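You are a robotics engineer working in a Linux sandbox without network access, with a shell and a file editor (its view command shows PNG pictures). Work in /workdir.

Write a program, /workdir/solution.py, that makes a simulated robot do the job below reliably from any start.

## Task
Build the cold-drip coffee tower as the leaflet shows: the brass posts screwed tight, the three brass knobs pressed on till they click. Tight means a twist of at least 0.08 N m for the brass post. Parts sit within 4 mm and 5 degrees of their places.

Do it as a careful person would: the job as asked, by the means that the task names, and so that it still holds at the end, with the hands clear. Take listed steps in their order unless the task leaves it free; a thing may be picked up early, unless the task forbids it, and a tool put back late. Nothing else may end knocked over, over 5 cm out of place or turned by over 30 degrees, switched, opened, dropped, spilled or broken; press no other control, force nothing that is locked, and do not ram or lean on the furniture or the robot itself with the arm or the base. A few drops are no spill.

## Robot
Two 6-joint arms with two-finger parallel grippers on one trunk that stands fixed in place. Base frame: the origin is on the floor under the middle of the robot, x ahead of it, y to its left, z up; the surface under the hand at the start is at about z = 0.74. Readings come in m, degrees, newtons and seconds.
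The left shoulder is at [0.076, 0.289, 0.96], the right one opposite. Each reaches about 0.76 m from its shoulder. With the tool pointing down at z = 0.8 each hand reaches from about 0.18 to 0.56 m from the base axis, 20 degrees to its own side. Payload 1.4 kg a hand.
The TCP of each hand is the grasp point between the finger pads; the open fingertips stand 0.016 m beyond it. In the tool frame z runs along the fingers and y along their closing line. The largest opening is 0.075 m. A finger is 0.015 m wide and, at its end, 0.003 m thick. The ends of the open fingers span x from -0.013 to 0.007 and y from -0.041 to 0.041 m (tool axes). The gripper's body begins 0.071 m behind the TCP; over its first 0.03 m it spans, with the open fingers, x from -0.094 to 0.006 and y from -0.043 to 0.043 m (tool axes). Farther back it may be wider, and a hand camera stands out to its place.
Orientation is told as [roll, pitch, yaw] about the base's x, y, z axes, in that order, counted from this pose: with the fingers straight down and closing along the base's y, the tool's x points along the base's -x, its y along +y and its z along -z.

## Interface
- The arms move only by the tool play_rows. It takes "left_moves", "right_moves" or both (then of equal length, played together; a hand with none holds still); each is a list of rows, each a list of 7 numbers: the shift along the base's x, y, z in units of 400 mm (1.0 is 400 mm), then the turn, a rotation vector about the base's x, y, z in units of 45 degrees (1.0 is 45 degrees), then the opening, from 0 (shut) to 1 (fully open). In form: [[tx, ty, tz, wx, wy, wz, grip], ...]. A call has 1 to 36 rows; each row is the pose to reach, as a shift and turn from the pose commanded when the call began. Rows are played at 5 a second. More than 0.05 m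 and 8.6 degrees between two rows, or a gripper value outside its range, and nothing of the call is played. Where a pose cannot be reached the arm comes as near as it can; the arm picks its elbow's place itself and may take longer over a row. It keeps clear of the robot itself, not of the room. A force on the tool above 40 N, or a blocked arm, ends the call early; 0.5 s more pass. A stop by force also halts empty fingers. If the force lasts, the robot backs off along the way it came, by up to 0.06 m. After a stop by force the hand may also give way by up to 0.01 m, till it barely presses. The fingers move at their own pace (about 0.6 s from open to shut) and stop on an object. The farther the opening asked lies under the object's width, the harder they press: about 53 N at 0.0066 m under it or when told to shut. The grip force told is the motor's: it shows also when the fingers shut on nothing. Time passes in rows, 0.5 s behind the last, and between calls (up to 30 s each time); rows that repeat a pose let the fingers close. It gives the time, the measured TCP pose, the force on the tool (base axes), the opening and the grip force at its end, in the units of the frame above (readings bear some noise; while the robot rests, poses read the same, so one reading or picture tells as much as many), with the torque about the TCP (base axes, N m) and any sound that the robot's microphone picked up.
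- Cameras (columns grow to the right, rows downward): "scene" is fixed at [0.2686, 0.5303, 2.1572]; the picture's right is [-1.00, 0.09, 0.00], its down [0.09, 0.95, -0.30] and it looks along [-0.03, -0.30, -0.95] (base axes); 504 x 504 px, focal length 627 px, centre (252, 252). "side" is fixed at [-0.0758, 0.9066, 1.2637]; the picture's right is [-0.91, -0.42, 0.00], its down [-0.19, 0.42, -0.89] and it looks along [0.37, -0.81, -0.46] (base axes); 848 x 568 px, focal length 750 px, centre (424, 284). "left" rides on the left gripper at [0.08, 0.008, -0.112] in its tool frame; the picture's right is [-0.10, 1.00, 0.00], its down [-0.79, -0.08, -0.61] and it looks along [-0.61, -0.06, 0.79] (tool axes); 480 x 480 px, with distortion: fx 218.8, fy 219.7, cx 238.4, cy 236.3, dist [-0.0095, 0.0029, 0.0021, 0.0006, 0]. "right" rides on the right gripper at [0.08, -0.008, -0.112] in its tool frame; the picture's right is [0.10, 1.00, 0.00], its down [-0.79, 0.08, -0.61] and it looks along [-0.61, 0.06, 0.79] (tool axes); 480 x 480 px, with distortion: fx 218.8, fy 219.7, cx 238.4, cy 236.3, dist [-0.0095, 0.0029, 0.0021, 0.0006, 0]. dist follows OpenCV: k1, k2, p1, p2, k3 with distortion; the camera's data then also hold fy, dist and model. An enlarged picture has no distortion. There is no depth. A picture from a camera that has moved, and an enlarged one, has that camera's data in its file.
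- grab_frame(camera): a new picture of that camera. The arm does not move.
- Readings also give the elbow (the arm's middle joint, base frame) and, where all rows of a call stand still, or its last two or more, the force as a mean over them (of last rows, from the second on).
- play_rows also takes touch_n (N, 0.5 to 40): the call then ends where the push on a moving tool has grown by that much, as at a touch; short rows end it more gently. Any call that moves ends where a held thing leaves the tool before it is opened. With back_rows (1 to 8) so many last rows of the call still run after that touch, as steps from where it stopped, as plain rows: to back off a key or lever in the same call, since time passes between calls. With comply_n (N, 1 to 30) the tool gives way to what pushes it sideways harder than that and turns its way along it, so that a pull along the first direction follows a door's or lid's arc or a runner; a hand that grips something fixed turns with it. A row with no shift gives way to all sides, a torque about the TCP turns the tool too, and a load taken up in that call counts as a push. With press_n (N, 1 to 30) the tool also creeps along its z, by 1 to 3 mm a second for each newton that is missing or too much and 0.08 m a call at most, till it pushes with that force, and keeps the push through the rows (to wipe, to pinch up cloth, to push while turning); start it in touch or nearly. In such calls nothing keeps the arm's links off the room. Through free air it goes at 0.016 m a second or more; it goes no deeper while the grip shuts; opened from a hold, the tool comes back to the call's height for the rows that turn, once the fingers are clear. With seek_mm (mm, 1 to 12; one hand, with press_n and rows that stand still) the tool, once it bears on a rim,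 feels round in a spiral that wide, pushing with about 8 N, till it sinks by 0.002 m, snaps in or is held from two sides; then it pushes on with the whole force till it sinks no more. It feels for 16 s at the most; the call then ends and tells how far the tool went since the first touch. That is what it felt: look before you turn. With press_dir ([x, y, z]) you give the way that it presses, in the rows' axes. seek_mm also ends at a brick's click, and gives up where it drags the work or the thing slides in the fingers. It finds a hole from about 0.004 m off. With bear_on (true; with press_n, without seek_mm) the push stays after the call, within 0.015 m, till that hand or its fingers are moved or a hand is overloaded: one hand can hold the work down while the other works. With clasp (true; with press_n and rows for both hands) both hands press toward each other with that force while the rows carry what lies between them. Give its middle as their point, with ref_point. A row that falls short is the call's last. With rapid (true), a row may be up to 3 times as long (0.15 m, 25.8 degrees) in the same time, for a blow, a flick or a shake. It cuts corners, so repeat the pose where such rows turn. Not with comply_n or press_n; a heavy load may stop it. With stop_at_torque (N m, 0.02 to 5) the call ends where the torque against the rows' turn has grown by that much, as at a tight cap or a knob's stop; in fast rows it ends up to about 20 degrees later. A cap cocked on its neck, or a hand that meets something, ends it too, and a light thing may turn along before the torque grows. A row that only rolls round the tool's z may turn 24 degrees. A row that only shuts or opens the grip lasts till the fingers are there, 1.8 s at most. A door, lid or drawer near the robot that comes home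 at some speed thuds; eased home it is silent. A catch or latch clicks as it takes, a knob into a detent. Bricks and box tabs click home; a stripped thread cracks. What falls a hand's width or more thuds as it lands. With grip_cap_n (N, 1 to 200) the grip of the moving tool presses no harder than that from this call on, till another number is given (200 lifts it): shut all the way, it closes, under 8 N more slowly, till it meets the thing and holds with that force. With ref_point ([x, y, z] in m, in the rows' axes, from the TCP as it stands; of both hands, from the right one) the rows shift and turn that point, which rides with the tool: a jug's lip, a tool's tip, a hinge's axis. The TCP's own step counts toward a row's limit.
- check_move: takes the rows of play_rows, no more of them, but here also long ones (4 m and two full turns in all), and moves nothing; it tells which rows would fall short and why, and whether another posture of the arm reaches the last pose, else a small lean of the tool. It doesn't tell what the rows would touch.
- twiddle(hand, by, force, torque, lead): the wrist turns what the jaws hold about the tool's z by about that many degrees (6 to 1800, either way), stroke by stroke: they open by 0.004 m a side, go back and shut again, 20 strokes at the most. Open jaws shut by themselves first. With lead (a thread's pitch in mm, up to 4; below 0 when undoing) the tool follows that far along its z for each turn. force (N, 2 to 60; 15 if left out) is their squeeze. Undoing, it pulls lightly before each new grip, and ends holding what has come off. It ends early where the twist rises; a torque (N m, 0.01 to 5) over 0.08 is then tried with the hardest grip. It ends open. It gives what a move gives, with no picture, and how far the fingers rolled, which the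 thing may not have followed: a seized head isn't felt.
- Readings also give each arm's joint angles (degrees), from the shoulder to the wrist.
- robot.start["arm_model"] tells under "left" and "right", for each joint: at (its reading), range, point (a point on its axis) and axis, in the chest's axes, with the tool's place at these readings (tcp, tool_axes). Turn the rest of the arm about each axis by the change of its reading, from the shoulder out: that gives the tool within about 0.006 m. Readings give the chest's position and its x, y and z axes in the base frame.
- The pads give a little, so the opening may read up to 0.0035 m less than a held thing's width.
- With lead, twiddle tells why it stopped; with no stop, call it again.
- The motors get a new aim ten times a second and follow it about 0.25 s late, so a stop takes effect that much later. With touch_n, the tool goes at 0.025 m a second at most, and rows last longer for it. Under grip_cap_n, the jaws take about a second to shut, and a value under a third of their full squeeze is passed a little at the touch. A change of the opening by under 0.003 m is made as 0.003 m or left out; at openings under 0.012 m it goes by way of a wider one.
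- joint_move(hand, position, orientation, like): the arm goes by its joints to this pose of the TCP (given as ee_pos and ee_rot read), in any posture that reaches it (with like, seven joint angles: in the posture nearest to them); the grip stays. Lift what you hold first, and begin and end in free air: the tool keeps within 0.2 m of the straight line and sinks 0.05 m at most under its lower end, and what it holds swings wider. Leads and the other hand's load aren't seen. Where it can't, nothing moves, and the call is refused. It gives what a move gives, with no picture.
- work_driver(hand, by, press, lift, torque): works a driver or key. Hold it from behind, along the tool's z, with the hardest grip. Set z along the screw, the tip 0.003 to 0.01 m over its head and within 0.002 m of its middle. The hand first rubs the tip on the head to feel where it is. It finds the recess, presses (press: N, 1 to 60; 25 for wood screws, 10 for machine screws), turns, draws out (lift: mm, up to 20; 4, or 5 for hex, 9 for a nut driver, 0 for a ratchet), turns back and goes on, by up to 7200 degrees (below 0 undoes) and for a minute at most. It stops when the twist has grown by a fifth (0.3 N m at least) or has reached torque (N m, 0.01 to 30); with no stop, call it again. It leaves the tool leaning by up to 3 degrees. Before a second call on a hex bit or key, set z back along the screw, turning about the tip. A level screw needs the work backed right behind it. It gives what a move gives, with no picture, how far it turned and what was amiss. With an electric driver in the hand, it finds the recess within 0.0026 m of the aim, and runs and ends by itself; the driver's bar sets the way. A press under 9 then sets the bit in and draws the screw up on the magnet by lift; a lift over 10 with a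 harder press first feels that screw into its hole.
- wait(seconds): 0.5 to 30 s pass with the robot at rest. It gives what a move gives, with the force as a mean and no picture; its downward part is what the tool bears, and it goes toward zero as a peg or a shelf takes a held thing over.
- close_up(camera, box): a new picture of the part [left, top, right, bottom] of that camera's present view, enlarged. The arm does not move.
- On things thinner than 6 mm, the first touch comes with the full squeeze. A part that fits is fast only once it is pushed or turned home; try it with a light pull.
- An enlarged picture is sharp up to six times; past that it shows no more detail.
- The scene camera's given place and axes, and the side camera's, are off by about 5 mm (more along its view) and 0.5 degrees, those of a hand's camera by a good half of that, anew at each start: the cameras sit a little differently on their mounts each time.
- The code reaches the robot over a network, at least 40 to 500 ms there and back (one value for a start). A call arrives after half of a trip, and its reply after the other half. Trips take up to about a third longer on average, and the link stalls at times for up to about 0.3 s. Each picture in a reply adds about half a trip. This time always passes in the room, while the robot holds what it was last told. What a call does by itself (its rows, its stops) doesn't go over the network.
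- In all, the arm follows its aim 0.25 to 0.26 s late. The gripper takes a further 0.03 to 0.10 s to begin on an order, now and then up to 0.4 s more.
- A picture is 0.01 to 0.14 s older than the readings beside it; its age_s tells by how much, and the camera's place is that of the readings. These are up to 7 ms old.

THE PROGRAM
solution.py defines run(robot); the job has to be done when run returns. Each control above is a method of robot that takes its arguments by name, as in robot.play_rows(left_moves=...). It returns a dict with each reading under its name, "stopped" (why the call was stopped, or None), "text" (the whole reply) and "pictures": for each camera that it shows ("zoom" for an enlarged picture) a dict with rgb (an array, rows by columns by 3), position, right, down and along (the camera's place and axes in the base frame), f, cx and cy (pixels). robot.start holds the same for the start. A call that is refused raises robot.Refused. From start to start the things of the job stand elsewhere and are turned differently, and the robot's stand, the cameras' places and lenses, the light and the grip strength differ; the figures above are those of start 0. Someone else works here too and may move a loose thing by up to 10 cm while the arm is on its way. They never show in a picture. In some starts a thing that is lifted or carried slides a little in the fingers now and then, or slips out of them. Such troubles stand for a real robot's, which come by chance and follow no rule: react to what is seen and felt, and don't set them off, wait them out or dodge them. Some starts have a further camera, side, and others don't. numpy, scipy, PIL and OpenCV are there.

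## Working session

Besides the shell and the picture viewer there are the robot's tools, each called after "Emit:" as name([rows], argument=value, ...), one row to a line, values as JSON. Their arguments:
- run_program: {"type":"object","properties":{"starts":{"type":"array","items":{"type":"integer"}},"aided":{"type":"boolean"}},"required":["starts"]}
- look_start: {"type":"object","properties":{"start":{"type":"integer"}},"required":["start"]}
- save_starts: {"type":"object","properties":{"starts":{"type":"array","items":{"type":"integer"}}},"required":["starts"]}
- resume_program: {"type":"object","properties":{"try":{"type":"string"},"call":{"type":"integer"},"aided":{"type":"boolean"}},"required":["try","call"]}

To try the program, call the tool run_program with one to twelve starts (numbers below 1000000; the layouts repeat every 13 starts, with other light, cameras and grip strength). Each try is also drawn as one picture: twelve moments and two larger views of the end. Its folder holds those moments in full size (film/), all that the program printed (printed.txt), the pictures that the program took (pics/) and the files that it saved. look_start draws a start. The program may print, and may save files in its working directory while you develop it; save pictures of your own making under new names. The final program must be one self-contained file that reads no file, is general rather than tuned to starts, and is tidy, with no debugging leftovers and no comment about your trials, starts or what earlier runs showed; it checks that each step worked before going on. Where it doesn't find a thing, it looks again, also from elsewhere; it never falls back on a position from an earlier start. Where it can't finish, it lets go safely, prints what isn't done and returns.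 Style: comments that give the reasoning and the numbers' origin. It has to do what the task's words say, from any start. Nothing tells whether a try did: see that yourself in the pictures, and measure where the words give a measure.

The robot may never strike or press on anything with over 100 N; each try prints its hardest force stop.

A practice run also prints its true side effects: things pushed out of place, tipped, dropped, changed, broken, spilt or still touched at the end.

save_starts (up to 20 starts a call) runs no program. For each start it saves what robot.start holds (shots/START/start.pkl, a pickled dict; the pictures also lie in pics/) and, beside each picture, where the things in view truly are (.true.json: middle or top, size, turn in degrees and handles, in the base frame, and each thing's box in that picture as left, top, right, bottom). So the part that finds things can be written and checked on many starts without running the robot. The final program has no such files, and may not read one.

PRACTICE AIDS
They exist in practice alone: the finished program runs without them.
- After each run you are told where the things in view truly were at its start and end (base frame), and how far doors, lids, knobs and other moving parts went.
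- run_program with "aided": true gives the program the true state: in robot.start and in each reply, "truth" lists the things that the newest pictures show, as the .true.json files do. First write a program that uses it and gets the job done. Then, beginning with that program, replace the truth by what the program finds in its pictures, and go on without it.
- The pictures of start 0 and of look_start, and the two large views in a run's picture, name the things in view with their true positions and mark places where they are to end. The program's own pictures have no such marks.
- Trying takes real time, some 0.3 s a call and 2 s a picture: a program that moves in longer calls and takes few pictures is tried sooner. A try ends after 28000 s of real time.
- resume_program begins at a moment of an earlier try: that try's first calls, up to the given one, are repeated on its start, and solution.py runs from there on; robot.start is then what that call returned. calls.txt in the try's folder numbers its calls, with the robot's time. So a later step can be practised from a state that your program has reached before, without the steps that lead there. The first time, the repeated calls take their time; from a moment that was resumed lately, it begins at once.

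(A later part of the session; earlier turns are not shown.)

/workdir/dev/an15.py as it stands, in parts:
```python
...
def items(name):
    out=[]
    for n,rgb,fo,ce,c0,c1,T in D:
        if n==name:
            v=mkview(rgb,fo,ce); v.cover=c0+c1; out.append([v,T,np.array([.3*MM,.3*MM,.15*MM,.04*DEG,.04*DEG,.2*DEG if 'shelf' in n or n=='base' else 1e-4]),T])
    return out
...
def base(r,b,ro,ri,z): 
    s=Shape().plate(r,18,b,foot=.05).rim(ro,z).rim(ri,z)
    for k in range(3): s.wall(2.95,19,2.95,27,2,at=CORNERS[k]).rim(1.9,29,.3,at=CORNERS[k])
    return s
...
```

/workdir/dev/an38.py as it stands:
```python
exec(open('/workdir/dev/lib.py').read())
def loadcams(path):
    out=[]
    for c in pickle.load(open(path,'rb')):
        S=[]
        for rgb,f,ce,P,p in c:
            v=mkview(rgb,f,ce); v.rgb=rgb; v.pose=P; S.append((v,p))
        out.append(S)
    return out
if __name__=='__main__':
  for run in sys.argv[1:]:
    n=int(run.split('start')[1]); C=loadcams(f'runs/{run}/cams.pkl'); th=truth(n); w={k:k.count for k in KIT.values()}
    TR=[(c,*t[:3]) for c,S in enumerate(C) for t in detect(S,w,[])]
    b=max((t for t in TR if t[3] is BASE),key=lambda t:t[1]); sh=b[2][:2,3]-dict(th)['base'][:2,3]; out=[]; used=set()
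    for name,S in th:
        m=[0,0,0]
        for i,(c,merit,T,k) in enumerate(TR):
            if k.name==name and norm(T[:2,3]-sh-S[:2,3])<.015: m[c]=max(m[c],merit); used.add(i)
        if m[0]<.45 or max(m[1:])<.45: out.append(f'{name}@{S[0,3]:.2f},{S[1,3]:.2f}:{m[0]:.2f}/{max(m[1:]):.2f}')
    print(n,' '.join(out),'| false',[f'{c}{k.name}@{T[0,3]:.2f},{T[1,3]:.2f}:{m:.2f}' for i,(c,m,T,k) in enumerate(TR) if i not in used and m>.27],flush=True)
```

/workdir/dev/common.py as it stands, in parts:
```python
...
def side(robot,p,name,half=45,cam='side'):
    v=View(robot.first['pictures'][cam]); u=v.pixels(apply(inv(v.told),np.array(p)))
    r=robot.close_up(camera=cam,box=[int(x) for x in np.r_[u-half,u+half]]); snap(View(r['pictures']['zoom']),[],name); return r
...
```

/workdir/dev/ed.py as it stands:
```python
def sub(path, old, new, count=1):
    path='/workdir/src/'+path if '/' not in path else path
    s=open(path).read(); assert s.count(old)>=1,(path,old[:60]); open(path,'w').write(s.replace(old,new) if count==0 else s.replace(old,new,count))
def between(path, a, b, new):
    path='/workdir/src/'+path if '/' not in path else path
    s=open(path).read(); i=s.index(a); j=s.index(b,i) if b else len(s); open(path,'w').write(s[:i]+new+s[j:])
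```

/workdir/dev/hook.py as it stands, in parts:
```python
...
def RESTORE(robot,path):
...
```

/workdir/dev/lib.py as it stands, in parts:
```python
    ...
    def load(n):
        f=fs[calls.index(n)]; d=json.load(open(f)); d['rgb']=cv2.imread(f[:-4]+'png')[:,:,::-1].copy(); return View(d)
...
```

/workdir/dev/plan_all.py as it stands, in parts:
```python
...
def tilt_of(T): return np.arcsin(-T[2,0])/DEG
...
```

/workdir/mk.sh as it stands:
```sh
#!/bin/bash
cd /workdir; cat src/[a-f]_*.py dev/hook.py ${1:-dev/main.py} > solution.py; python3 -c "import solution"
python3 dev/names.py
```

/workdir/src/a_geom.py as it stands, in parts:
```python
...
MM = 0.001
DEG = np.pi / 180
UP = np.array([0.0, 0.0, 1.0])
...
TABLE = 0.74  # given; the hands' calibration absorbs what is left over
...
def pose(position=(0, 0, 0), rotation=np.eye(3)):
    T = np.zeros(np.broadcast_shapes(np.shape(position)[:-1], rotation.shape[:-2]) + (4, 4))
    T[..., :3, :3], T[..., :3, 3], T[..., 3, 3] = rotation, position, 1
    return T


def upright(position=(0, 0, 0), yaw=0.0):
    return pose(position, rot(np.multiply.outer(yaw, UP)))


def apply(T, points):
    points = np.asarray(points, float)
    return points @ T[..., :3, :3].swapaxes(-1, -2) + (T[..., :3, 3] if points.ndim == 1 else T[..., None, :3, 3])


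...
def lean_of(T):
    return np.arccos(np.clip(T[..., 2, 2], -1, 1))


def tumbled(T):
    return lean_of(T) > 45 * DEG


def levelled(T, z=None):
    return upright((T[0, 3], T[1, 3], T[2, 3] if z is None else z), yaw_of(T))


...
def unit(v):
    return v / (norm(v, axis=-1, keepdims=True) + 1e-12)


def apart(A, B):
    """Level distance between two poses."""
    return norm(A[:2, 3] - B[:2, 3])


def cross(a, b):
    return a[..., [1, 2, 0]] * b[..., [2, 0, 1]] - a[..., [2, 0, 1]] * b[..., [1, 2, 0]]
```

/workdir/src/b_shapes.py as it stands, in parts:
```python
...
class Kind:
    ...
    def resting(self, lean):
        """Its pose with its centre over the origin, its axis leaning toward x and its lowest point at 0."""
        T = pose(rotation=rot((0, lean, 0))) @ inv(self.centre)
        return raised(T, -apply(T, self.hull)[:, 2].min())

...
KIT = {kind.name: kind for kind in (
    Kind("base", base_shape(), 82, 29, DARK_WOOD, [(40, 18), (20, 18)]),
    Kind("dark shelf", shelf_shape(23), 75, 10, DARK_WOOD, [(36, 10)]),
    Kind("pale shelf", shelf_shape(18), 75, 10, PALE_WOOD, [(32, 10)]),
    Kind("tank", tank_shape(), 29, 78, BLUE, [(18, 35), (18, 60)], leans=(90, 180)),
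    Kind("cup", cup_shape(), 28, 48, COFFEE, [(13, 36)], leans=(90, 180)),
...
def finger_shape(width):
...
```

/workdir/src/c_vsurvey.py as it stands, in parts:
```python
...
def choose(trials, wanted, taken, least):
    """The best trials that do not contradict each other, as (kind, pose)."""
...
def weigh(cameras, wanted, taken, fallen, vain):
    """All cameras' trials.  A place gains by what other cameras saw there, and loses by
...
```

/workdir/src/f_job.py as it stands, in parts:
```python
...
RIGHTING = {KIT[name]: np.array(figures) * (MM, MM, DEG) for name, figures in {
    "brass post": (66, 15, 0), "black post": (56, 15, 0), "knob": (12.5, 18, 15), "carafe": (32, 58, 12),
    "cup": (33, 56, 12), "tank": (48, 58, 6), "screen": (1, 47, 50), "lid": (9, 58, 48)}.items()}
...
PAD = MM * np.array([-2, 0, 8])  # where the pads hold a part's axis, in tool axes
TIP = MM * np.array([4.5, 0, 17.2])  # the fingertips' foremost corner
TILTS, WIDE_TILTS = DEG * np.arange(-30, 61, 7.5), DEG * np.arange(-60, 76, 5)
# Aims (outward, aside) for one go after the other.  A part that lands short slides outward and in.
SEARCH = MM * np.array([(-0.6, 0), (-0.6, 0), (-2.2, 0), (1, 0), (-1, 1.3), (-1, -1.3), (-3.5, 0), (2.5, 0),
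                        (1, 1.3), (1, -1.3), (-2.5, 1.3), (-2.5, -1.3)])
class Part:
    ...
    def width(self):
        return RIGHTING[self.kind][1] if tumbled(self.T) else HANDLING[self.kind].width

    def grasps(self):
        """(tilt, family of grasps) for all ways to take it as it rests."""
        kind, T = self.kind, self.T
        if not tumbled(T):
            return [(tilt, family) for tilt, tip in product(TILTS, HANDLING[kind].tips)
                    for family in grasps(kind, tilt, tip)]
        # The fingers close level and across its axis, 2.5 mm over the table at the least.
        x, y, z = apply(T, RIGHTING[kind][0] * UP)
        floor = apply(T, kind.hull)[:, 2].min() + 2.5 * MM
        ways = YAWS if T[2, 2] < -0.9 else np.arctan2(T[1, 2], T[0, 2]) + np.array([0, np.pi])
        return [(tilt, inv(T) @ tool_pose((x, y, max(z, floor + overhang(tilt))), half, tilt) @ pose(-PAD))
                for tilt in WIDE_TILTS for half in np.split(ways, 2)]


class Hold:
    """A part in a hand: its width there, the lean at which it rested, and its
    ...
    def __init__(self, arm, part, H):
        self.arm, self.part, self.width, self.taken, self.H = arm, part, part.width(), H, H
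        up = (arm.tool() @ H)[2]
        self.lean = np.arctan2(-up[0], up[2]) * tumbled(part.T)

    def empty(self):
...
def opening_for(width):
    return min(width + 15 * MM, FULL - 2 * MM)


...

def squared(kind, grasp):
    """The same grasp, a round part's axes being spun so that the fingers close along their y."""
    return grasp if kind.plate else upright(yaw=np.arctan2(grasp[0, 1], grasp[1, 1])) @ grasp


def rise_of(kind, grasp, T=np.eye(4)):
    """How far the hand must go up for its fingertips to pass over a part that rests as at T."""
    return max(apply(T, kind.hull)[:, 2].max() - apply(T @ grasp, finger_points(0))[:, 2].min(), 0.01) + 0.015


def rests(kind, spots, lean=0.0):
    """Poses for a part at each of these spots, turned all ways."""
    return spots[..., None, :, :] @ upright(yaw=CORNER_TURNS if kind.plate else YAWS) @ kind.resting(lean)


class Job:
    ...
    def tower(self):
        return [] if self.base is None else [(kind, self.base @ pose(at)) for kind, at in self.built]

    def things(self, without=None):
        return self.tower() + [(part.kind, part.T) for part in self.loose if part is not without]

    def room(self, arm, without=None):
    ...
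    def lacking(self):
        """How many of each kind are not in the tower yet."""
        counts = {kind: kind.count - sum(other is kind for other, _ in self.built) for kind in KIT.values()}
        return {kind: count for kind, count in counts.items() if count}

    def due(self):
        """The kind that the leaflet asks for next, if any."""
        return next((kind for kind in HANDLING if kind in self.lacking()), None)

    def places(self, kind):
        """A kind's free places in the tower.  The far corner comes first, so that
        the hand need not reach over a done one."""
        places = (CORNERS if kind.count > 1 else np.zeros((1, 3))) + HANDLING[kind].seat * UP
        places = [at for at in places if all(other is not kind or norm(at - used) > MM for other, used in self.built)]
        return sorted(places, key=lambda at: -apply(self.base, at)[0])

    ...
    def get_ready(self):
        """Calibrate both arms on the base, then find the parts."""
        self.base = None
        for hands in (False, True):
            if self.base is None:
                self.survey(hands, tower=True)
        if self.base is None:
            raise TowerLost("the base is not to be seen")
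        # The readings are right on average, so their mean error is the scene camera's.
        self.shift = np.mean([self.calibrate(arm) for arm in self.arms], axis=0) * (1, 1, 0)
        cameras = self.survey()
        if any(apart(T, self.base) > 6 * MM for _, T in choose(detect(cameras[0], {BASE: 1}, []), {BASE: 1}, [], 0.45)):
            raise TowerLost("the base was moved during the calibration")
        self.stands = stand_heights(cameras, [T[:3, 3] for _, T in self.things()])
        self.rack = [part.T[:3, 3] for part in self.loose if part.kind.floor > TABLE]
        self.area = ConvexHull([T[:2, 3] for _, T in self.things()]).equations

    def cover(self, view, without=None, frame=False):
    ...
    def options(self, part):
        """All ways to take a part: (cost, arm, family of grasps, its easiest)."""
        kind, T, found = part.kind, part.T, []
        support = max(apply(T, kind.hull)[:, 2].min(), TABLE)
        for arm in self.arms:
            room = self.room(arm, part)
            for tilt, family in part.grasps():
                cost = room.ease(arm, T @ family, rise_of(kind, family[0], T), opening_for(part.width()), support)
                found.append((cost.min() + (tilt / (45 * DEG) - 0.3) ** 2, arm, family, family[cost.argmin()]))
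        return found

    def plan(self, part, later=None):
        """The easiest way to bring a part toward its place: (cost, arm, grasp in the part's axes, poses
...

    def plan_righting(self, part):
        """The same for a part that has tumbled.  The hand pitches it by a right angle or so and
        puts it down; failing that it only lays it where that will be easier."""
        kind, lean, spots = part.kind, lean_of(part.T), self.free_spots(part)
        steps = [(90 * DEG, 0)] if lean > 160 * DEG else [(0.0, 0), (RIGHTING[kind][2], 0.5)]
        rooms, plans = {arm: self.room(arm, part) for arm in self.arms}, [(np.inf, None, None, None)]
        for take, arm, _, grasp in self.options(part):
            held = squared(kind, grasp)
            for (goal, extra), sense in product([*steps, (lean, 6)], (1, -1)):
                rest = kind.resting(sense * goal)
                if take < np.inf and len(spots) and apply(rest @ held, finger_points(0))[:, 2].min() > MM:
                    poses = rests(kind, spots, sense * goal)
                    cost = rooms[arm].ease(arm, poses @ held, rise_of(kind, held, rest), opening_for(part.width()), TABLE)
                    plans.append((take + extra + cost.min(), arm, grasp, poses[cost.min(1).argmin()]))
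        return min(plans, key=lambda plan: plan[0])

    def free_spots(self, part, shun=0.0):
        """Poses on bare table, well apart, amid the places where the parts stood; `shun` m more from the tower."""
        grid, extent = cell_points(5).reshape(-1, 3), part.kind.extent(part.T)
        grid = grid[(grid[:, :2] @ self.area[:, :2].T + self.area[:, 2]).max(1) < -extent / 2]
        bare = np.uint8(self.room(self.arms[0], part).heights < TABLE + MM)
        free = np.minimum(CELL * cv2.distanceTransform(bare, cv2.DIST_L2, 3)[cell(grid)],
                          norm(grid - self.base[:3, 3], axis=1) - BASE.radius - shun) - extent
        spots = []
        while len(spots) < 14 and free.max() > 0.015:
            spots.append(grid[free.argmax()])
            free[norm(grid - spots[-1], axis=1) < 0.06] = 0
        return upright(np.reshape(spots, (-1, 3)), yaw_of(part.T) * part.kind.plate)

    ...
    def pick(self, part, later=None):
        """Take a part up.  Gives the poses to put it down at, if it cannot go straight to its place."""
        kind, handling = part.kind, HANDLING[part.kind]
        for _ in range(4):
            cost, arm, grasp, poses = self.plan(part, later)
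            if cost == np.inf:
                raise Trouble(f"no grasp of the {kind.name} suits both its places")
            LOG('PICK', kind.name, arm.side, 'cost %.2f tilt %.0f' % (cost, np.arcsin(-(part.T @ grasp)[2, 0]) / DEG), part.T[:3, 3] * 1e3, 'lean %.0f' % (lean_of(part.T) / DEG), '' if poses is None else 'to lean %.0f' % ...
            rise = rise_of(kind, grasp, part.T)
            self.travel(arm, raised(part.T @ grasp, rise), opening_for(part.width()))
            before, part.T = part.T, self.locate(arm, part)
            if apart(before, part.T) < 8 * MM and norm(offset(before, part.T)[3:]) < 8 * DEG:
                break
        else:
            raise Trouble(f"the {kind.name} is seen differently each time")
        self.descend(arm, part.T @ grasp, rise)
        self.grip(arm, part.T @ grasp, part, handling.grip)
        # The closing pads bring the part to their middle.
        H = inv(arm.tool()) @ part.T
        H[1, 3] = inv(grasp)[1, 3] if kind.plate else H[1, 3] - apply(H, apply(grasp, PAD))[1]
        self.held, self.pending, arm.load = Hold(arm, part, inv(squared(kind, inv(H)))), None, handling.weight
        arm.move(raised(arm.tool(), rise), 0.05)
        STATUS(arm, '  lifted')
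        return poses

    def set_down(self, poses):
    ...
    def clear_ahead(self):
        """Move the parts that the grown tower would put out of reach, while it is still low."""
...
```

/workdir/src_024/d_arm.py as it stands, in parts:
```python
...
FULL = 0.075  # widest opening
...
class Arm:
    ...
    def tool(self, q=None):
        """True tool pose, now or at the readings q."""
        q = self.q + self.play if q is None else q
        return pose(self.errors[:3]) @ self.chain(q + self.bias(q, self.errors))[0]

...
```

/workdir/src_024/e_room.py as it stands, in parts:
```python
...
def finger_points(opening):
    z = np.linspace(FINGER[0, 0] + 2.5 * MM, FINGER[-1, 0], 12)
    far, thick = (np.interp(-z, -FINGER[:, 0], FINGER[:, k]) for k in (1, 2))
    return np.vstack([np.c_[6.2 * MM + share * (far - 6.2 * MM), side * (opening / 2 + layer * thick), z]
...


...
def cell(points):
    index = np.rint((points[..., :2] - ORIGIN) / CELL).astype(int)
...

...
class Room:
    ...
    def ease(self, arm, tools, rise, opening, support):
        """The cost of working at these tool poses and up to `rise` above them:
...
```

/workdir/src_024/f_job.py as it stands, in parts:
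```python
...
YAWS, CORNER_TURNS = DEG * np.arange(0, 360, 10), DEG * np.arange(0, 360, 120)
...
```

View /workdir/pics/a.png

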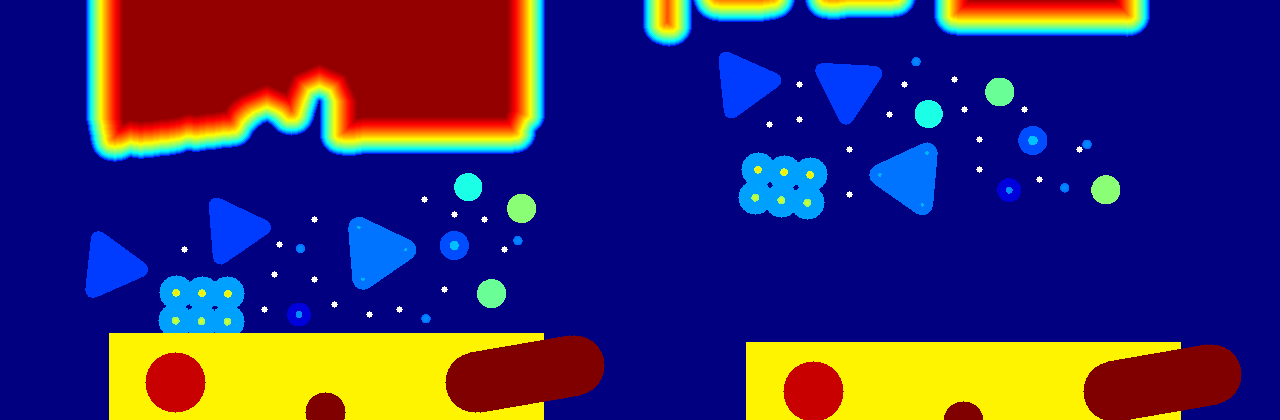

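```bash
cd /workdir && cat > dev/an44.py <<'EOF'
exec(open('/workdir/dev/plan_all.py').read().split("if __name__")[0])
for run in sys.argv[1:]:
    job=RESTORE(None,_g.glob(f'runs/{run}/ck01_*')[0]); out=[]; cur=[]; t0=time.time()
    def pick(part,later=None):
        cur[:]=[part]; pl=job.plan(part,later); out.append(f'AHEAD {part.kind.name} {part.T[:2,3]} {pl[0]:.1f}'); return pl[3]
    def set_down(poses): cur[0].T=poses[0]; out.append(f'-> {poses[0][:2,3]}')
    job.pick,job.set_down=pick,set_down
    job.clear_ahead(); t1=time.time()
    while kind:=job.due():
        at=job.places(kind)[0]
        ps=[(job.plan(p),p) for p in job.loose if p.kind is kind]
        if ps:
            pl,p=min(ps,key=lambda x:x[0][0]); job.loose.remove(p)
            (pl[0]>1) and out.append(f"{kind.name[:2]+kind.name[-2:]}:"+(f"{pl[1].side[0]}{tilt_of(pl[2]):.0f}/{pl[0]:.1f}{'' if pl[3] is None else 'STAGE'}" if pl[0]<np.inf else 'XXXX'))
        else: out.append('missing '+kind.name)
        job.built.append((kind,at))
    print(run,' '.join(out),'%.0fs+%.0fs'%(t1-t0,time.time()-t1),flush=True)
EOF
(python3 dev/an44.py 024_start52 024_start53 024_start54 024_start55 024_start56 024_start58 > /tmp/p1.txt 2>&1 &); python3 dev/an44.py 024_start59 024_start60 024_start61 024_start62 024_start63 024_start64 > /tmp/p2.txt 2>&1; sleep 15; cat /tmp/p1.txt /tmp/p2.txt
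```

```text
024_start52 AHEAD knob [ 0.19 -0.2 ] 3.2 -> [0.27 0.03] cafe:r-0/1.1 scen:r-15/1.1 blst:l-22/2.1 blst:l-0/2.6STAGE blst:l-22/2.4 13s+21s
024_start53 cafe:r45/3.1STAGE 8s+12s
024_start54 cafe:r30/1.1 8s+11s
024_start55 cafe:r52/3.3STAGE 7s+11s
024_start56  7s+12s
024_start58  8s+13s
024_start59 cafe:r30/1.1 knob:l30/1.6 9s+13s
024_start60 cafe:r45/2.8STAGE dalf:l38/1.0 8s+12s
024_start61 cafe:r30/1.1 knob:l45/1.3 7s+11s
024_start62 AHEAD knob [0.72 0.08] 7.2 -> [ 0.47 -0.18] cafe:r45/2.9STAGE cuup:r60/2.7 palf:l38/1.3 8s+11s
024_start63 cafe:l30/1.2 8s+12s
024_start64  8s+13s
```

```bash
cd /workdir && cat > dev/an45.py <<'EOF'
exec(open('/workdir/dev/plan_all.py').read().split("if __name__")[0])
rng=np.random.default_rng(int(sys.argv[1])); STEP_OF={'brass post':2,'carafe':4,'cup':6,'screen':7,'black post':9,'knob':13,'tank':15,'lid':16}
for name in sys.argv[2].split(','):
  kind=KIT[name]
  for rep in range(int(sys.argv[3])):
    run=rng.choice([52,53,54,55,56,58,59,60,61,62,63,64]); f=_g.glob(f'runs/024_start{run}/ck{STEP_OF[name]:02d}_*')
    if not f: continue
    job=RESTORE(None,f[0]); part=[p for p in job.loose if p.kind is kind][0]; H=job.room(job.arms[0],part).heights
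    while True:
        s=rng.random(); xy=part.T[:2,3]*s+job.base[:2,3]*(1-s)+rng.normal(0,.05,2)
        T=upright((*xy,TABLE),rng.random()*6.28)@kind.resting(rng.choice(kind.leans))
        if H[cell(apply(T,kind.hull))].max()<TABLE+MM: break
    part.T=T; out=[]; t0=time.time()
    for k in range(5):
        cost,arm,grasp,poses=job.plan(part)
        if cost==np.inf: out.append('XXXX'); break
        if poses is None: out.append(f'in:{arm.side[0]}{tilt_of(part.T@grasp):.0f}/{cost:.1f}'); break
        held=squared(kind,grasp); c=job.room(arm,part).ease(arm,poses@held,rise_of(kind,held,poses[0]),opening_for(part.width()),TABLE); P=poses[c.argmin()]
        out.append(f'{arm.side[0]} {tilt_of(part.T@grasp):.0f}>{tilt_of(P@held):.0f} lean {lean_of(P)/DEG:.0f} /{cost:.1f};')
        part.T=P if tumbled(P) and lean_of(P)>60*DEG else levelled(P,TABLE)
    print(name,run,xy,'lean %.0f'%(lean_of(T)/DEG),' '.join(out),'%.0fs'%(time.time()-t0),flush=True)
EOF
(timeout 550 python3 dev/an45.py 1 "brass post,carafe,cup,screen" 6 > /tmp/p1.txt 2>&1 &); timeout 550 python3 dev/an45.py 2 "black post,knob,tank,lid" 6 > /tmp/p2.txt 2>&1; sleep 20; cat /tmp/p1.txt /tmp/p2.txt
```

```text
brass post 58 [0.33 0.08] lean 90 l -25>65 lean 0 /2.0; in:r15/0.1 2s
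brass post 59 [ 0.44 -0.03] lean 90 r 10>10 lean 90 /6.3; r -20>70 lean 0 /1.7; in:r15/0.1 3s
brass post 53 [0.41 0.15] lean 90 XXXX 1s
brass post 61 [0.51 0.13] lean 90 XXXX 0s
brass post 54 [0.37 0.02] lean 90 XXXX 1s
brass post 60 [0.45 0.11] lean 90 r 30>-60 lean 0 /0.9; in:r30/0.2 2s
carafe 55 [ 0.6  -0.01] lean 180 r 50>-40 lean 90 /1.5; r 25>-53 lean 12 /2.9; in:l30/0.8 3s
carafe 63 [0.41 0.03] lean 180 r 45>-45 lean 90 /1.1; r -25>53 lean 12 /1.6; r 15>15 lean 0 /2.3; in:l30/0.8 8s
carafe 61 [ 0.61 -0.12] lean 180 r 45>-45 lean 90 /1.6; l 15>15 lean 90 /6.1; l 15>15 lean 90 /6.1; l 15>15 lean 90 /6.1; l 15>15 lean 90 /6.1; 6s
carafe 55 [0.57 0.11] lean 180 l 50>-40 lean 90 /1.8; l 20>20 lean 90 /6.7; l 20>20 lean 90 /6.2; l 20>20 lean 90 /6.2; l 20>20 lean 90 /6.2; 5s
carafe 56 [ 0.62 -0.28] lean 90 XXXX 1s
carafe 55 [ 0.58 -0.03] lean 180 r 50>-40 lean 90 /1.4; r 25>-53 lean 12 /2.9; in:l30/0.8 3s
cup 64 [ 0.42 -0.22] lean 180 r 45>-45 lean 90 /1.3; r -25>53 lean 12 /1.8; in:r22/0.2 7s
cup 55 [ 0.43 -0.29] lean 90 r 25>-53 lean 12 /4.3; in:r38/0.4 2s
cup 53 [ 0.56 -0.04] lean 90 XXXX 0s
cup 60 [ 0.38 -0.28] lean 180 r 45>-45 lean 90 /1.3; r -20>58 lean 12 /1.8; in:r30/0.4 5s
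cup 58 [0.34 0.08] lean 180 l 40>-50 lean 90 /2.0; l -20>58 lean 12 /1.9; in:r22/0.2 5s
screen 60 [0.53 0.01] lean 132 XXXX 1s
screen 62 [ 0.42 -0.13] lean 132 l 45>-37 lean 50 /1.9; in:l22/0.2 2s
screen 53 [ 0.44 -0.23] lean 132 r 45>-37 lean 50 /1.6; in:r22/0.1 1s
screen 58 [ 0.45 -0.01] lean 132 XXXX 0s
screen 59 [ 0.49 -0.43] lean 132 r 15>15 lean 132 /6.1; r 15>15 lean 132 /6.1; r 15>15 lean 132 /6.1; r 15>15 lean 132 /6.1; r 15>15 lean 132 /6.1; 6s
black post 63 [0.36 0.06] lean 90 l -55>35 lean 0 /5.0; in:l30/0.3 2s
black post 55 [0.51 0.18] lean 90 l 25>-65 lean 0 /6.3; in:l22/0.2 1s
black post 63 [0.36 0.19] lean 90 l -25>65 lean 0 /2.3; in:l38/0.6 1s
black post 60 [0.39 0.14] lean 90 l 20>20 lean 90 /7.5; l 20>20 lean 90 /6.1; l 20>20 lean 90 /6.1; l 20>20 lean 90 /6.1; l 20>20 lean 90 /6.1; 4s
black post 62 [0.44 0.19] lean 90 r 45>45 lean 90 /7.2; r 25>25 lean 90 /6.1; r 25>25 lean 90 /6.1; r 25>25 lean 90 /6.1; r 25>25 lean 90 /6.1; 5s
knob 53 [ 0.53 -0.09] lean 90 r 0>0 lean 90 /7.2; r 35>-40 lean 15 /1.2; in:r30/0.3 2s
knob 55 [ 0.45 -0.09] lean 90 l 35>-40 lean 15 /1.7; in:l22/0.2 1s
knob 62 [ 0.61 -0.02] lean 90 XXXX 0s
knob 64 [ 0.54 -0.06] lean 90 XXXX 0s
knob 64 [ 0.56 -0.12] lean 90 XXXX 0s
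knob 56 [0.46 0.02] lean 90 XXXX 1s
tank 61 [ 0.52 -0.22] lean 180 r 45>-45 lean 90 /1.0; l 35>-55 lean 0 /1.1; in:r37/0.5 6s
tank 58 [ 0.43 -0.26] lean 90 r -20>64 lean 6 /4.0; in:r30/0.4 2s
tank 61 [ 0.62 -0.2 ] lean 180 r 45>-45 lean 90 /1.0; l 35>-55 lean 0 /1.1; in:r37/0.5 6s
lid 58 [ 0.22 -0.33] lean 138 l 55>-29 lean 138 /17.8; l -35>55 lean 48 /2.3; in:r30/0.4 4s
lid 63 [ 0.55 -0.17] lean 138 r 45>-45 lean 48 /1.7; in:l30/0.3 1s
lid 55 [ 0.45 -0.07] lean 138 r 45>45 lean 138 /6.7; r 25>25 lean 138 /6.2; r 15>15 lean 138 /6.1; r 15>15 lean 138 /6.1; r 15>15 lean 138 /6.1; 5s
lid 55 [ 0.46 -0.13] lean 138 r 15>15 lean 138 /6.2; r 15>15 lean 138 /6.1; r 15>15 lean 138 /6.1; r 15>15 lean 138 /6.1; r 15>15 lean 138 /6.1; 6s
lid 56 [ 0.43 -0.18] lean 138 r -0>-0 lean 138 /6.5; r 15>15 lean 138 /6.1; r 15>15 lean 138 /6.1; r 15>15 lean 138 /6.1; r 15>15 lean 138 /6.1; 6s
lid 60 [ 0.44 -0.19] lean 138 r 15>15 lean 138 /6.5; r 15>15 lean 138 /6.1; r 15>15 lean 138 /6.1; r 15>15 lean 138 /6.1; r 15>15 lean 138 /6.1; 6s
```

```bash
cd /workdir && cat > /tmp/e.py <<'EOF'
exec(open('dev/ed.py').read())
F='src/f_job.py'
sub(F,'''        # The fingers close level and across its axis, 2.5 mm over the table at the least.
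''','''        # The fingers close level, 2.5 mm over the table at the least, and across its axis or nearly.
''')
sub(F,'''        ways = YAWS if T[2, 2] < -0.9 else np.arctan2(T[1, 2], T[0, 2]) + np.array([0, np.pi])
''','''        ways = YAWS if T[2, 2] < -0.9 else np.arctan2(T[1, 2], T[0, 2]) + np.r_[SKEWS, SKEWS + np.pi]
''')
sub(F,'''TILTS, WIDE_TILTS = DEG * np.arange(-30, 61, 7.5), DEG * np.arange(-60, 76, 5)
''','''TILTS, WIDE_TILTS = DEG * np.arange(-30, 61, 7.5), DEG * np.arange(-60, 76, 5)
SKEWS = DEG * np.arange(-20, 21, 10)  # what the open fingers have room for
''')
sub(F,'''        self.arm, self.part, self.width, self.taken, self.H = arm, part, part.width(), H, H
        up = (arm.tool() @ H)[2]
        self.lean = np.arctan2(-up[0], up[2]) * tumbled(part.T)
''','''        self.arm, self.part, self.width, self.taken, self.H = arm, part, part.width(), H, H
        self.lean = lean_of(part.T) * tumbled(part.T)
''')
between(F,'def squared(kind, grasp):','def rise_of(','''def squared(grasp, T):
    """A round part's pose in tool axes once the pads, closing at `grasp`, have centred and squared it.
    Its axes are spun so that x points down as it rests at T, or else away from the hand."""
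    H, height = inv(grasp), apply(grasp, PAD)[2]
    axis = unit(H[:3, 2] * (1, 0, 1))
    x = np.cross((0, 1, 0), axis)
    x *= np.copysign(1, x @ (UP - 9 * (T @ grasp)[2, :3]))
    return pose(apply(H, height * UP) * (1, 0, 1) - height * axis, np.c_[x, np.cross(axis, x), axis])


''')
sub(F,'''                cost = room.ease(arm, T @ family, rise_of(kind, family[0], T), opening_for(part.width()), support)
''','''                cost = room.ease(arm, T @ family, rise_of(kind, family[0], T), opening_for(part.width()), support)
                cost += (family[:, 2, 1] / 0.2) ** 2  # for a skew
''')
between(F,'    def plan_righting(self, part):','    def free_spots(','''    def plan_righting(self, part):
        """The same for a part that has tumbled.  The hand pitches it by a right angle or so and
        puts it down; failing that it only lays it where, and the way round, that will be easy."""
        kind, lean, spots = part.kind, lean_of(part.T), self.free_spots(part)
        goals = [(90 * DEG, 0)] if lean > 160 * DEG else [(0.0, 0), (RIGHTING[kind][2], 0.5)]
        rooms, plans, lays = {arm: self.room(arm, part) for arm in self.arms}, [(np.inf, None, None, None)], []

        def put(arm, H, lean):
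            """The cost of each pose at the spots; they serve as well to take it from."""
            rest, poses = kind.resting(lean), rests(kind, spots, lean)
            if apply(rest @ inv(H), finger_points(0))[:, 2].min() < MM:
                return np.full(poses.shape[:2], np.inf)
            return rooms[arm].ease(arm, poses @ inv(H), rise_of(kind, inv(H), rest), opening_for(part.width()), TABLE)
        if not len(spots):
            return plans[0]
        onward = np.inf
        for take, arm, family, grasp in self.options(part):
            H = squared(grasp if take < np.inf else family[len(family) // 2], part.T)
            cost, goal = min(((put(arm, H, goal) + extra, goal) for goal, extra in goals), key=lambda way: way[0].min())
            plans.append((take + cost.min(), arm, grasp, rests(kind, spots[cost.min(1).argmin()], goal)))
            lays.append((take + 3, arm, grasp, put(arm, H, lean)))
            onward = np.minimum(onward, lays[-1][3] + cost.min())
        poses = rests(kind, spots, lean).reshape(-1, 1, 4, 4)
        plans += [(take + np.min(cost + onward), arm, grasp, poses[np.argmin(cost + onward)])
                  for take, arm, grasp, cost in lays]
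        return min(plans, key=lambda plan: plan[0])

''')
sub(F,'''        # The closing pads bring the part to their middle.
        H = inv(arm.tool()) @ part.T
        H[1, 3] = inv(grasp)[1, 3] if kind.plate else H[1, 3] - apply(H, apply(grasp, PAD))[1]
        self.held, self.pending, arm.load = Hold(arm, part, inv(squared(kind, inv(H)))), None, handling.weight
''','''        H = inv(arm.tool()) @ part.T
        if kind.plate:
            H[1, 3] = inv(grasp)[1, 3]  # the closing pads bring it to their middle
        else:
            H = squared(inv(H), part.T)
        self.held, self.pending, arm.load = Hold(arm, part, H), None, handling.weight
''')
sub(F,'''        self.area = ConvexHull([T[:2, 3] for _, T in self.things()]).equations
''','''        # The table is under the parts and, as given, under the hands at the start.
        starts = [self.robot.start[arm.side + "_ee_pos"][:2] for arm in self.arms]
        self.area = ConvexHull(starts + [T[:2, 3] for _, T in self.things()]).equations
''')
EOF
python3 /tmp/e.py; ./mk.sh; python3 - <<'EOF'
import pickle,numpy as np,cv2
ims=[]
for n in range(13):
    s=pickle.load(open(f'/workdir/shots/{n}/start.pkl','rb')); print(n,s['left_ee_pos'],s['right_ee_pos']); ims.append(cv2.resize(s['pictures']['scene']['rgb'][:,:,::-1],(336,336)))
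ims+=[ims[0]*0]*2
cv2.imwrite('/workdir/pics/a.png',np.vstack([np.hstack(ims[i:i+5]) for i in range(0,15,5)]))
EOF
```

```text
attr? fit any 1073
0 [0.3232, 0.0879, 0.9618] [0.396, -0.2993, 0.961]
1 [0.3052, 0.1374, 0.9614] [0.3177, -0.1024, 0.9828]
2 [0.2696, 0.0506, 0.9623] [0.3467, -0.1868, 0.9613]
3 [0.2498, 0.4792, 0.9589] [0.3047, -0.129, 1.0083]
4 [0.2909, 0.4203, 0.9909] [0.2293, -0.5032, 0.9626]
5 [0.2994, 0.4046, 0.9601] [0.3146, -0.2376, 0.9875]
6 [0.2837, 0.4331, 1.0057] [0.3253, -0.2223, 0.9613]
7 [0.2727, 0.0229, 0.9621] [0.3379, -0.2876, 0.9616]
8 [0.2608, 0.4653, 0.9606] [0.2651, -0.4595, 0.9596]
9 [0.323, 0.092, 0.9606] [0.2894, -0.1648, 1.0207]
10 [0.2991, 0.1427, 1.0116] [0.3234, -0.0852, 0.9617]
11 [0.2197, 0.5033, 1.0095] [0.3231, -0.0846, 0.9608]
12 [0.2982, 0.4028, 0.9578] [0.2728, -0.1922, 1.0218]
```

View /workdir/pics/a.png

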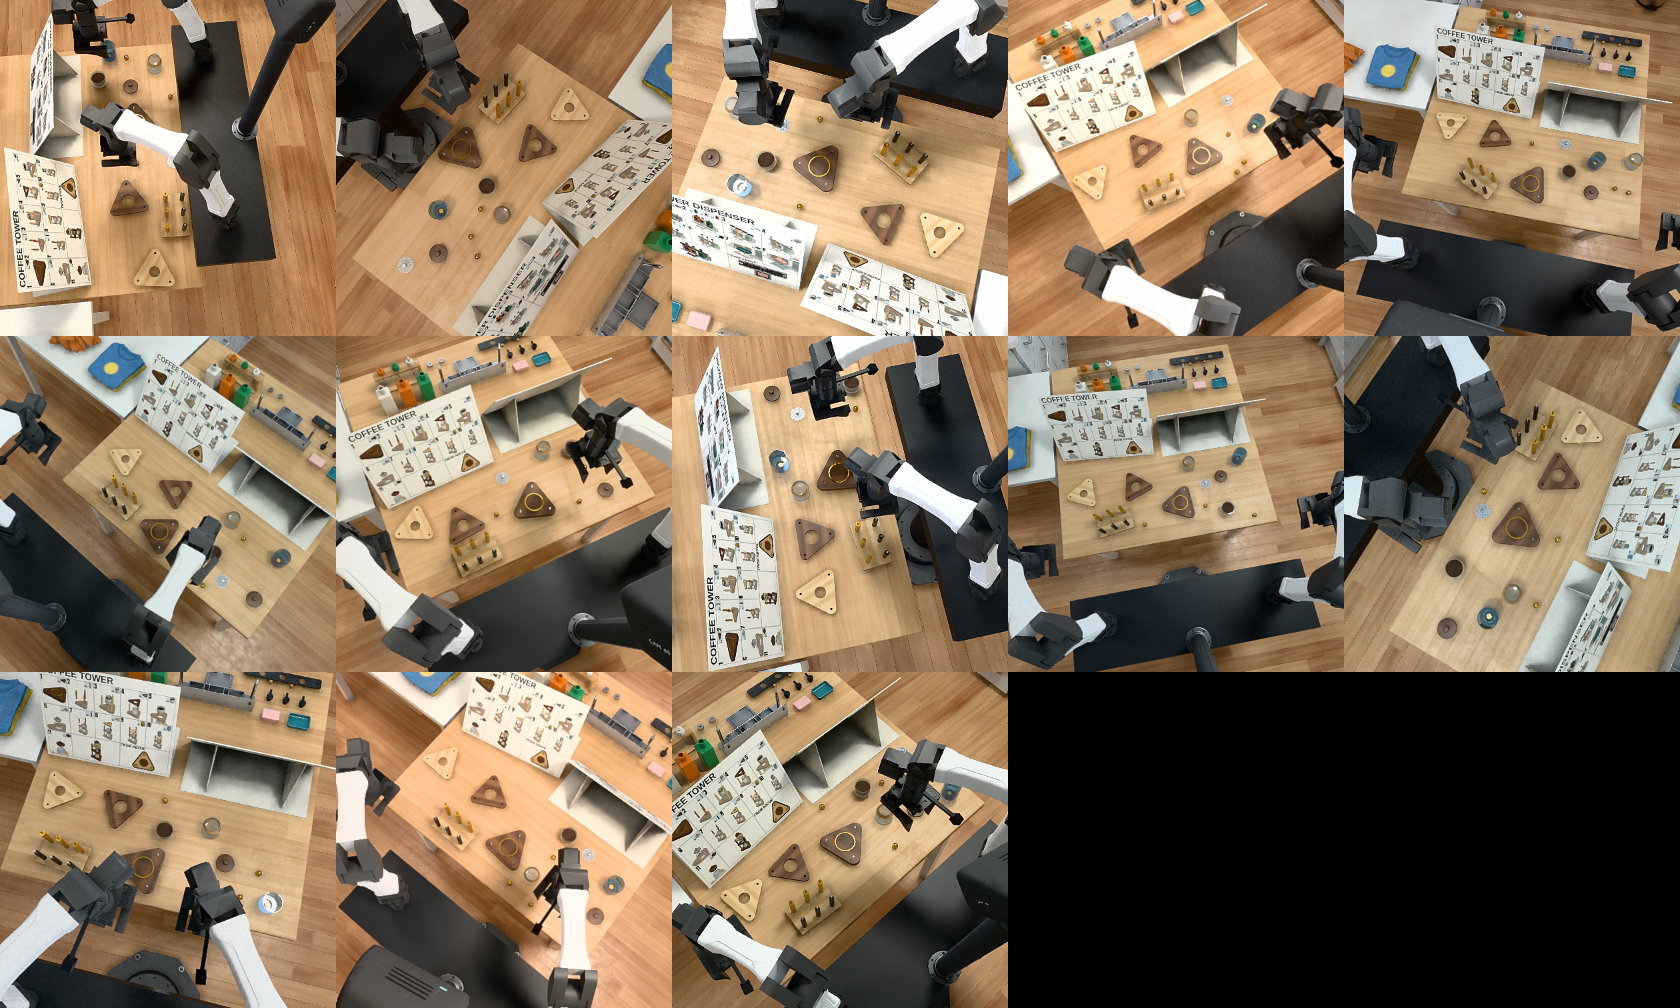

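```bash
cd /workdir && cat > /tmp/e.py <<'EOF'
exec(open('dev/ed.py').read())
F='src/f_job.py'
sub(F,'''        # The table is under the parts and, as given, under the hands at the start.
        starts = [self.robot.start[arm.side + "_ee_pos"][:2] for arm in self.arms]
        self.area = ConvexHull(starts + [T[:2, 3] for _, T in self.things()]).equations
''','''        self.area = ConvexHull([T[:2, 3] for _, T in self.things()]).equations
''')
sub('dev/an45.py',"held=squared(kind,grasp);","held=inv(squared(grasp,part.T)) if not kind.plate else grasp;")
sub('dev/an45.py',"if cost==np.inf: out.append('XXXX'); break","""if cost==np.inf:
            o=min(x[0] for x in job.options(part)); j2=copy(job); j2.loose=[part]; o2=min(x[0] for x in j2.options(part)); j2.built=[]; o3=min(x[0] for x in j2.options(part))
            out.append(f'XXXX take {o:.1f} alone {o2:.1f} no tower {o3:.1f} d {apart(part.T@kind.centre,job.base):.3f}'); break""")
sub('dev/an45.py',"{tilt_of(part.T@grasp):.0f}>","{tilt_of(part.T@grasp):.0f}s{np.arcsin(grasp[2,1])/DEG:.0f}>")
EOF
python3 /tmp/e.py; (timeout 570 python3 dev/an45.py 1 "brass post,carafe,cup,screen" 8 > /tmp/p1.txt 2>&1 &); timeout 570 python3 dev/an45.py 2 "black post,knob,tank,lid" 8 > /tmp/p2.txt 2>&1; sleep 5; cat /tmp/p1.txt /tmp/p2.txt
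```

```text
brass post 58 [0.33 0.08] lean 90 l -25s-0>65 lean 0 /2.0; in:r15/0.1 3s
brass post 59 [ 0.44 -0.03] lean 90 r 10s-0>10 lean 90 /3.9; r -25s-0>65 lean 0 /1.1; in:r15/0.1 5s
brass post 53 [0.41 0.15] lean 90 XXXX take 0.7 alone 0.7 no tower 0.2 d 0.101 1s
brass post 61 [0.51 0.13] lean 90 XXXX take inf alone 0.1 no tower 0.1 d 0.165 3s
brass post 54 [0.37 0.02] lean 90 r -50s20>40 lean 0 /13.0; in:r15/0.1 2s
brass post 60 [0.45 0.11] lean 90 r 30s0>-60 lean 0 /0.9; in:r30/0.2 2s
brass post 55 [0.51 0.23] lean 90 XXXX take inf alone inf no tower 5.0 d 0.177 1s
brass post 61 [0.5  0.09] lean 90 l 35s-0>-55 lean 0 /1.0; in:l22/0.1 3s
carafe 60 [ 0.59 -0.07] lean 90 XXXX take inf alone inf no tower 1.3 d 0.123 3s
carafe 56 [ 0.44 -0.14] lean 180 r 45s0>-45 lean 90 /3.1; r 20s0>20 lean 90 /4.9; r -25s-0>53 lean 12 /1.9; in:r30/0.8 8s
carafe 58 [ 0.55 -0.21] lean 90 r 25s-0>-53 lean 12 /1.7; in:r30/0.8 4s
carafe 58 [ 0.39 -0.17] lean 90 r 25s10>-53 lean 12 /2.7; in:r30/0.8 3s
carafe 55 [ 0.54 -0.  ] lean 180 r 50s-0>-40 lean 90 /1.9; r 25s0>-53 lean 12 /2.9; in:l30/0.8 6s
carafe 56 [ 0.51 -0.4 ] lean 90 r 25s10>-53 lean 12 /3.2; in:r30/0.7 3s
carafe 63 [0.32 0.11] lean 180 r 45s0>-45 lean 90 /1.2; r -25s-0>53 lean 12 /1.6; r 15s0>15 lean 0 /2.3; in:l30/0.8 9s
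carafe 59 [ 0.51 -0.16] lean 90 r 30s0>30 lean 90 /4.6; r -25s-0>53 lean 12 /1.5; in:r30/1.0 7s
cup 55 [ 0.42 -0.31] lean 90 r 35s-0>-43 lean 12 /2.8; in:r38/0.4 4s
cup 56 [ 0.44 -0.2 ] lean 180 r 45s-0>-45 lean 90 /1.3; r -0s-0>-0 lean 90 /4.6; r 45s-0>-45 lean 0 /1.3; in:r22/0.2 12s
cup 60 [ 0.39 -0.22] lean 90 r -20s-0>58 lean 12 /3.8; in:r30/0.4 4s
cup 61 [ 0.54 -0.13] lean 90 XXXX take inf alone inf no tower 0.1 d 0.096 5s
cup 64 [ 0.48 -0.2 ] lean 90 r 5s0>5 lean 90 /4.4; r -25s-0>53 lean 12 /1.7; in:r22/0.2 9s
cup 52 [ 0.45 -0.34] lean 90 r 25s-0>25 lean 90 /3.9; l 30s0>-48 lean 12 /1.6; in:l22/0.3 12s
cup 56 [ 0.51 -0.22] lean 180 r 45s0>-45 lean 90 /1.3; r -0s-0>-0 lean 90 /4.6; r 45s-0>-45 lean 0 /1.3; in:r22/0.2 12s
cup 62 [0.59 0.15] lean 90 l 20s10>20 lean 90 /7.0; l 40s0>-38 lean 12 /1.9; in:l22/0.4 7s
screen 62 [ 0.51 -0.14] lean 132 r 15s0>15 lean 132 /5.1; l 45s0>-37 lean 50 /1.9; in:l22/0.2 6s
screen 59 [ 0.46 -0.26] lean 132 r 40s-0>-42 lean 50 /1.5; in:r15/0.1 4s
screen 53 [0.33 0.12] lean 132 r 50s0>-32 lean 50 /3.0; in:r22/0.1 4s
screen 52 [ 0.2  -0.02] lean 132 XXXX take inf alone inf no tower 6.1 d 0.141 6s
screen 56 [ 0.56 -0.11] lean 132 r -35s15>49 lean 50 /4.0; in:r15/0.1 3s
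screen 62 [ 0.49 -0.07] lean 132 l 45s-0>-37 lean 50 /1.9; in:l22/0.2 3s
screen 63 [0.58 0.  ] lean 132 r 45s-0>-37 lean 50 /1.5; in:l22/0.1 4s
black post 63 [0.36 0.06] lean 90 l -55s-0>35 lean 0 /5.0; in:l30/0.3 4s
black post 55 [0.51 0.18] lean 90 l 20s-10>20 lean 90 /6.1; l 30s-0>-60 lean 0 /0.9; in:l22/0.2 7s
black post 63 [0.36 0.19] lean 90 l -25s0>65 lean 0 /2.3; in:l38/0.6 4s
black post 60 [0.39 0.14] lean 90 l 45s-0>45 lean 90 /5.6; r -25s-0>65 lean 0 /1.3; in:r38/0.4 7s
black post 62 [0.44 0.19] lean 90 l -25s-10>65 lean 0 /4.4; in:l30/0.3 3s
black post 53 [0.46 0.16] lean 90 l -5s-0>-5 lean 90 /5.8; l 30s0>-60 lean 0 /1.4; in:l22/0.2 5s
black post 55 [0.33 0.25] lean 90 r 40s-0>-50 lean 0 /1.3; in:r45/0.7 4s
knob 60 [ 0.54 -0.15] lean 90 r 30s-0>30 lean 90 /4.6; r -25s-0>50 lean 15 /1.6; in:r38/0.4 7s
knob 52 [ 0.38 -0.27] lean 90 r -50s-10>25 lean 15 /5.5; in:r22/0.2 5s
knob 64 [0.51 0.01] lean 90 l 45s0>-30 lean 15 /1.7; in:l45/0.7 4s
knob 55 [ 0.38 -0.  ] lean 90 r 45s0>45 lean 90 /5.6; l 35s0>-40 lean 15 /1.5; in:l22/0.2 6s
knob 55 [ 0.52 -0.04] lean 90 r 20s-20>20 lean 90 /12.0; l 35s0>-40 lean 15 /1.5; in:l22/0.2 6s
knob 56 [ 0.55 -0.03] lean 90 r 20s-0>20 lean 90 /5.8; r -25s-0>50 lean 15 /2.0; in:r22/0.2 7s
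tank 60 [ 0.46 -0.21] lean 90 r 5s0>5 lean 90 /4.1; r -30s0>60 lean 0 /1.4; in:r38/0.5 8s
tank 59 [ 0.46 -0.22] lean 90 r -25s-0>-25 lean 90 /4.9; r -30s-0>60 lean 0 /1.4; in:r22/0.3 9s
tank 55 [ 0.39 -0.11] lean 90 r 20s-0>20 lean 90 /4.1; l 40s-0>-50 lean 0 /1.2; in:l30/0.4 8s
tank 56 [ 0.43 -0.2 ] lean 90 r -20s-0>-20 lean 90 /4.5; r -30s-0>60 lean 0 /1.4; in:r30/0.3 8s
tank 58 [ 0.34 -0.17] lean 90 r 5s-0>5 lean 90 /4.3; r 35s-0>-55 lean 0 /0.8; in:r30/0.3 10s
tank 53 [ 0.39 -0.06] lean 90 l -15s-0>-15 lean 90 /6.9; l 35s0>-55 lean 0 /1.5; in:l30/0.3 8s
tank 58 [ 0.43 -0.29] lean 180 r 45s-0>-45 lean 90 /1.0; r 35s0>-55 lean 0 /1.6; in:r30/0.3 10s
lid 60 [ 0.59 -0.15] lean 138 r 45s-0>-45 lean 48 /1.7; in:r38/0.5 3s
lid 59 [ 0.51 -0.18] lean 138 r -0s7>-0 lean 138 /4.8; r 45s-0>-45 lean 48 /1.5; in:r22/0.5 7s
lid 59 [ 0.43 -0.28] lean 138 r -35s0>55 lean 48 /2.3; in:r30/0.3 4s
lid 60 [ 0.56 -0.23] lean 138 r 45s7>-45 lean 48 /2.7; in:r38/0.5 3s
lid 53 [ 0.54 -0.2 ] lean 138 r 10s-0>10 lean 138 /4.8; r -35s0>55 lean 48 /2.3; in:r38/0.4 6s
lid 52 [ 0.39 -0.16] lean 138 XXXX take inf alone inf no tower 0.2 d 0.090 5s
lid 60 [ 0.48 -0.19] lean 138 r 10s-0>10 lean 138 /4.5; r -35s0>55 lean 48 /2.2; in:r38/0.4 6s
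lid 56 [ 0.43 -0.21] lean 138 r 45s-0>-45 lean 48 /1.6; in:r30/0.3 3s
```

```bash
cd /workdir && ls runs/024_start54/*.pkl; cat > dev/an46.py <<'EOF'
exec(open('/workdir/dev/an38.py').read().split("if __name__")[0])
run,ck,fallen=sys.argv[1],sys.argv[2],sys.argv[3]
job=RESTORE(None,_g.glob(f'runs/{run}/ck{ck}_*')[0])
for k in sys.argv[4:]:
    C=loadcams(f'runs/{run}/cams{k}.pkl')
    for S,arm in zip(C[1:],job.arms):
        for v,p in S: v.cover=[(finger_shape(FULL),inv(arm.mount))]
    wanted=job.lacking(); taken=job.tower(); t0=time.time(); F={KIT[f] for f in fallen.split(',')}
    trials=weigh(C,wanted,taken,F,[]); t1=time.time()-t0
    got=choose(trials,wanted,taken,.22)
    print('survey',k,'%.0fs'%t1,'missing',[(kk.name,n-sum(g is kk for g,_ in got)) for kk,n in wanted.items() if sum(g is kk for g,_ in got)<n])
    for kind,T in got:
        if kind in F: print('  GOT',kind.name,(T@kind.centre)[:3,3],'lean %.0f'%(lean_of(T)/DEG))
    for m,T,kind,v in sorted([t for t in trials if t[2] in F],key=lambda t:-t[0])[:8]: print('     %.2f'%m,kind.name,(T@kind.centre)[:3,3],'lean %.0f yaw %.0f'%(lean_of(T)/DEG,np.arctan2(T[1,2],T[0,2])/DEG),bool(v.cover))
EOF
python3 dev/an46.py 024_start54 04 carafe 1 2 3
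```

```text
runs/024_start54/cams0.pkl
runs/024_start54/cams1.pkl
runs/024_start54/cams2.pkl
runs/024_start54/cams3.pkl
runs/024_start54/cams4.pkl
runs/024_start54/cams5.pkl
runs/024_start54/cams6.pkl
runs/024_start54/cams7.pkl
runs/024_start54/ck01_144.pkl
runs/024_start54/ck02_280.pkl
runs/024_start54/ck03_390.pkl
runs/024_start54/ck04_485.pkl
runs/024_start54/first.pkl
runs/024_start54/joints.pkl
runs/024_start54/rec.pkl
survey 1 41s missing []
  GOT carafe [0.66 0.13 0.77] lean 90
     0.53 carafe [0.66 0.13 0.77] lean 90 yaw 23 True
     0.53 carafe [0.67 0.13 0.77] lean 90 yaw 31 True
     0.51 carafe [0.66 0.14 0.77] lean 90 yaw -9 True
     0.51 carafe [0.67 0.14 0.77] lean 90 yaw 36 False
     0.48 carafe [0.66 0.13 0.77] lean 90 yaw 15 True
     0.48 carafe [0.66 0.14 0.77] lean 90 yaw -5 True
     0.46 carafe [0.66 0.15 0.77] lean 90 yaw -25 True
     0.45 carafe [0.67 0.13 0.77] lean 0 yaw 0 False
survey 2 43s missing []
  GOT carafe [0.67 0.13 0.77] lean 90
     0.36 carafe [ 0.45 -0.15  0.77] lean 90 yaw 45 True
     0.36 carafe [0.67 0.13 0.77] lean 90 yaw 36 False
     0.35 carafe [0.66 0.14 0.77] lean 90 yaw -4 True
     0.32 carafe [0.65 0.15 0.77] lean 90 yaw -18 True
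     0.31 carafe [0.65 0.15 0.77] lean 90 yaw -13 True
     0.31 carafe [0.65 0.12 0.77] lean 90 yaw 30 True
     0.27 carafe [0.66 0.15 0.77] lean 90 yaw -28 True
     0.26 carafe [ 0.39 -0.17  0.77] lean 180 yaw 0 False
survey 3 50s missing []
  GOT carafe [0.66 0.13 0.77] lean 90
     0.52 carafe [0.66 0.13 0.77] lean 90 yaw 20 True
     0.50 carafe [0.66 0.13 0.77] lean 90 yaw 30 True
     0.50 carafe [0.66 0.14 0.77] lean 90 yaw -10 True
     0.49 carafe [0.67 0.13 0.77] lean 90 yaw 36 False
     0.47 carafe [0.66 0.14 0.77] lean 90 yaw -4 True
     0.45 carafe [0.67 0.13 0.77] lean 90 yaw 32 True
     0.45 carafe [0.66 0.12 0.77] lean 90 yaw 37 True
     0.45 carafe [0.67 0.13 0.77] lean 0 yaw 0 False
```

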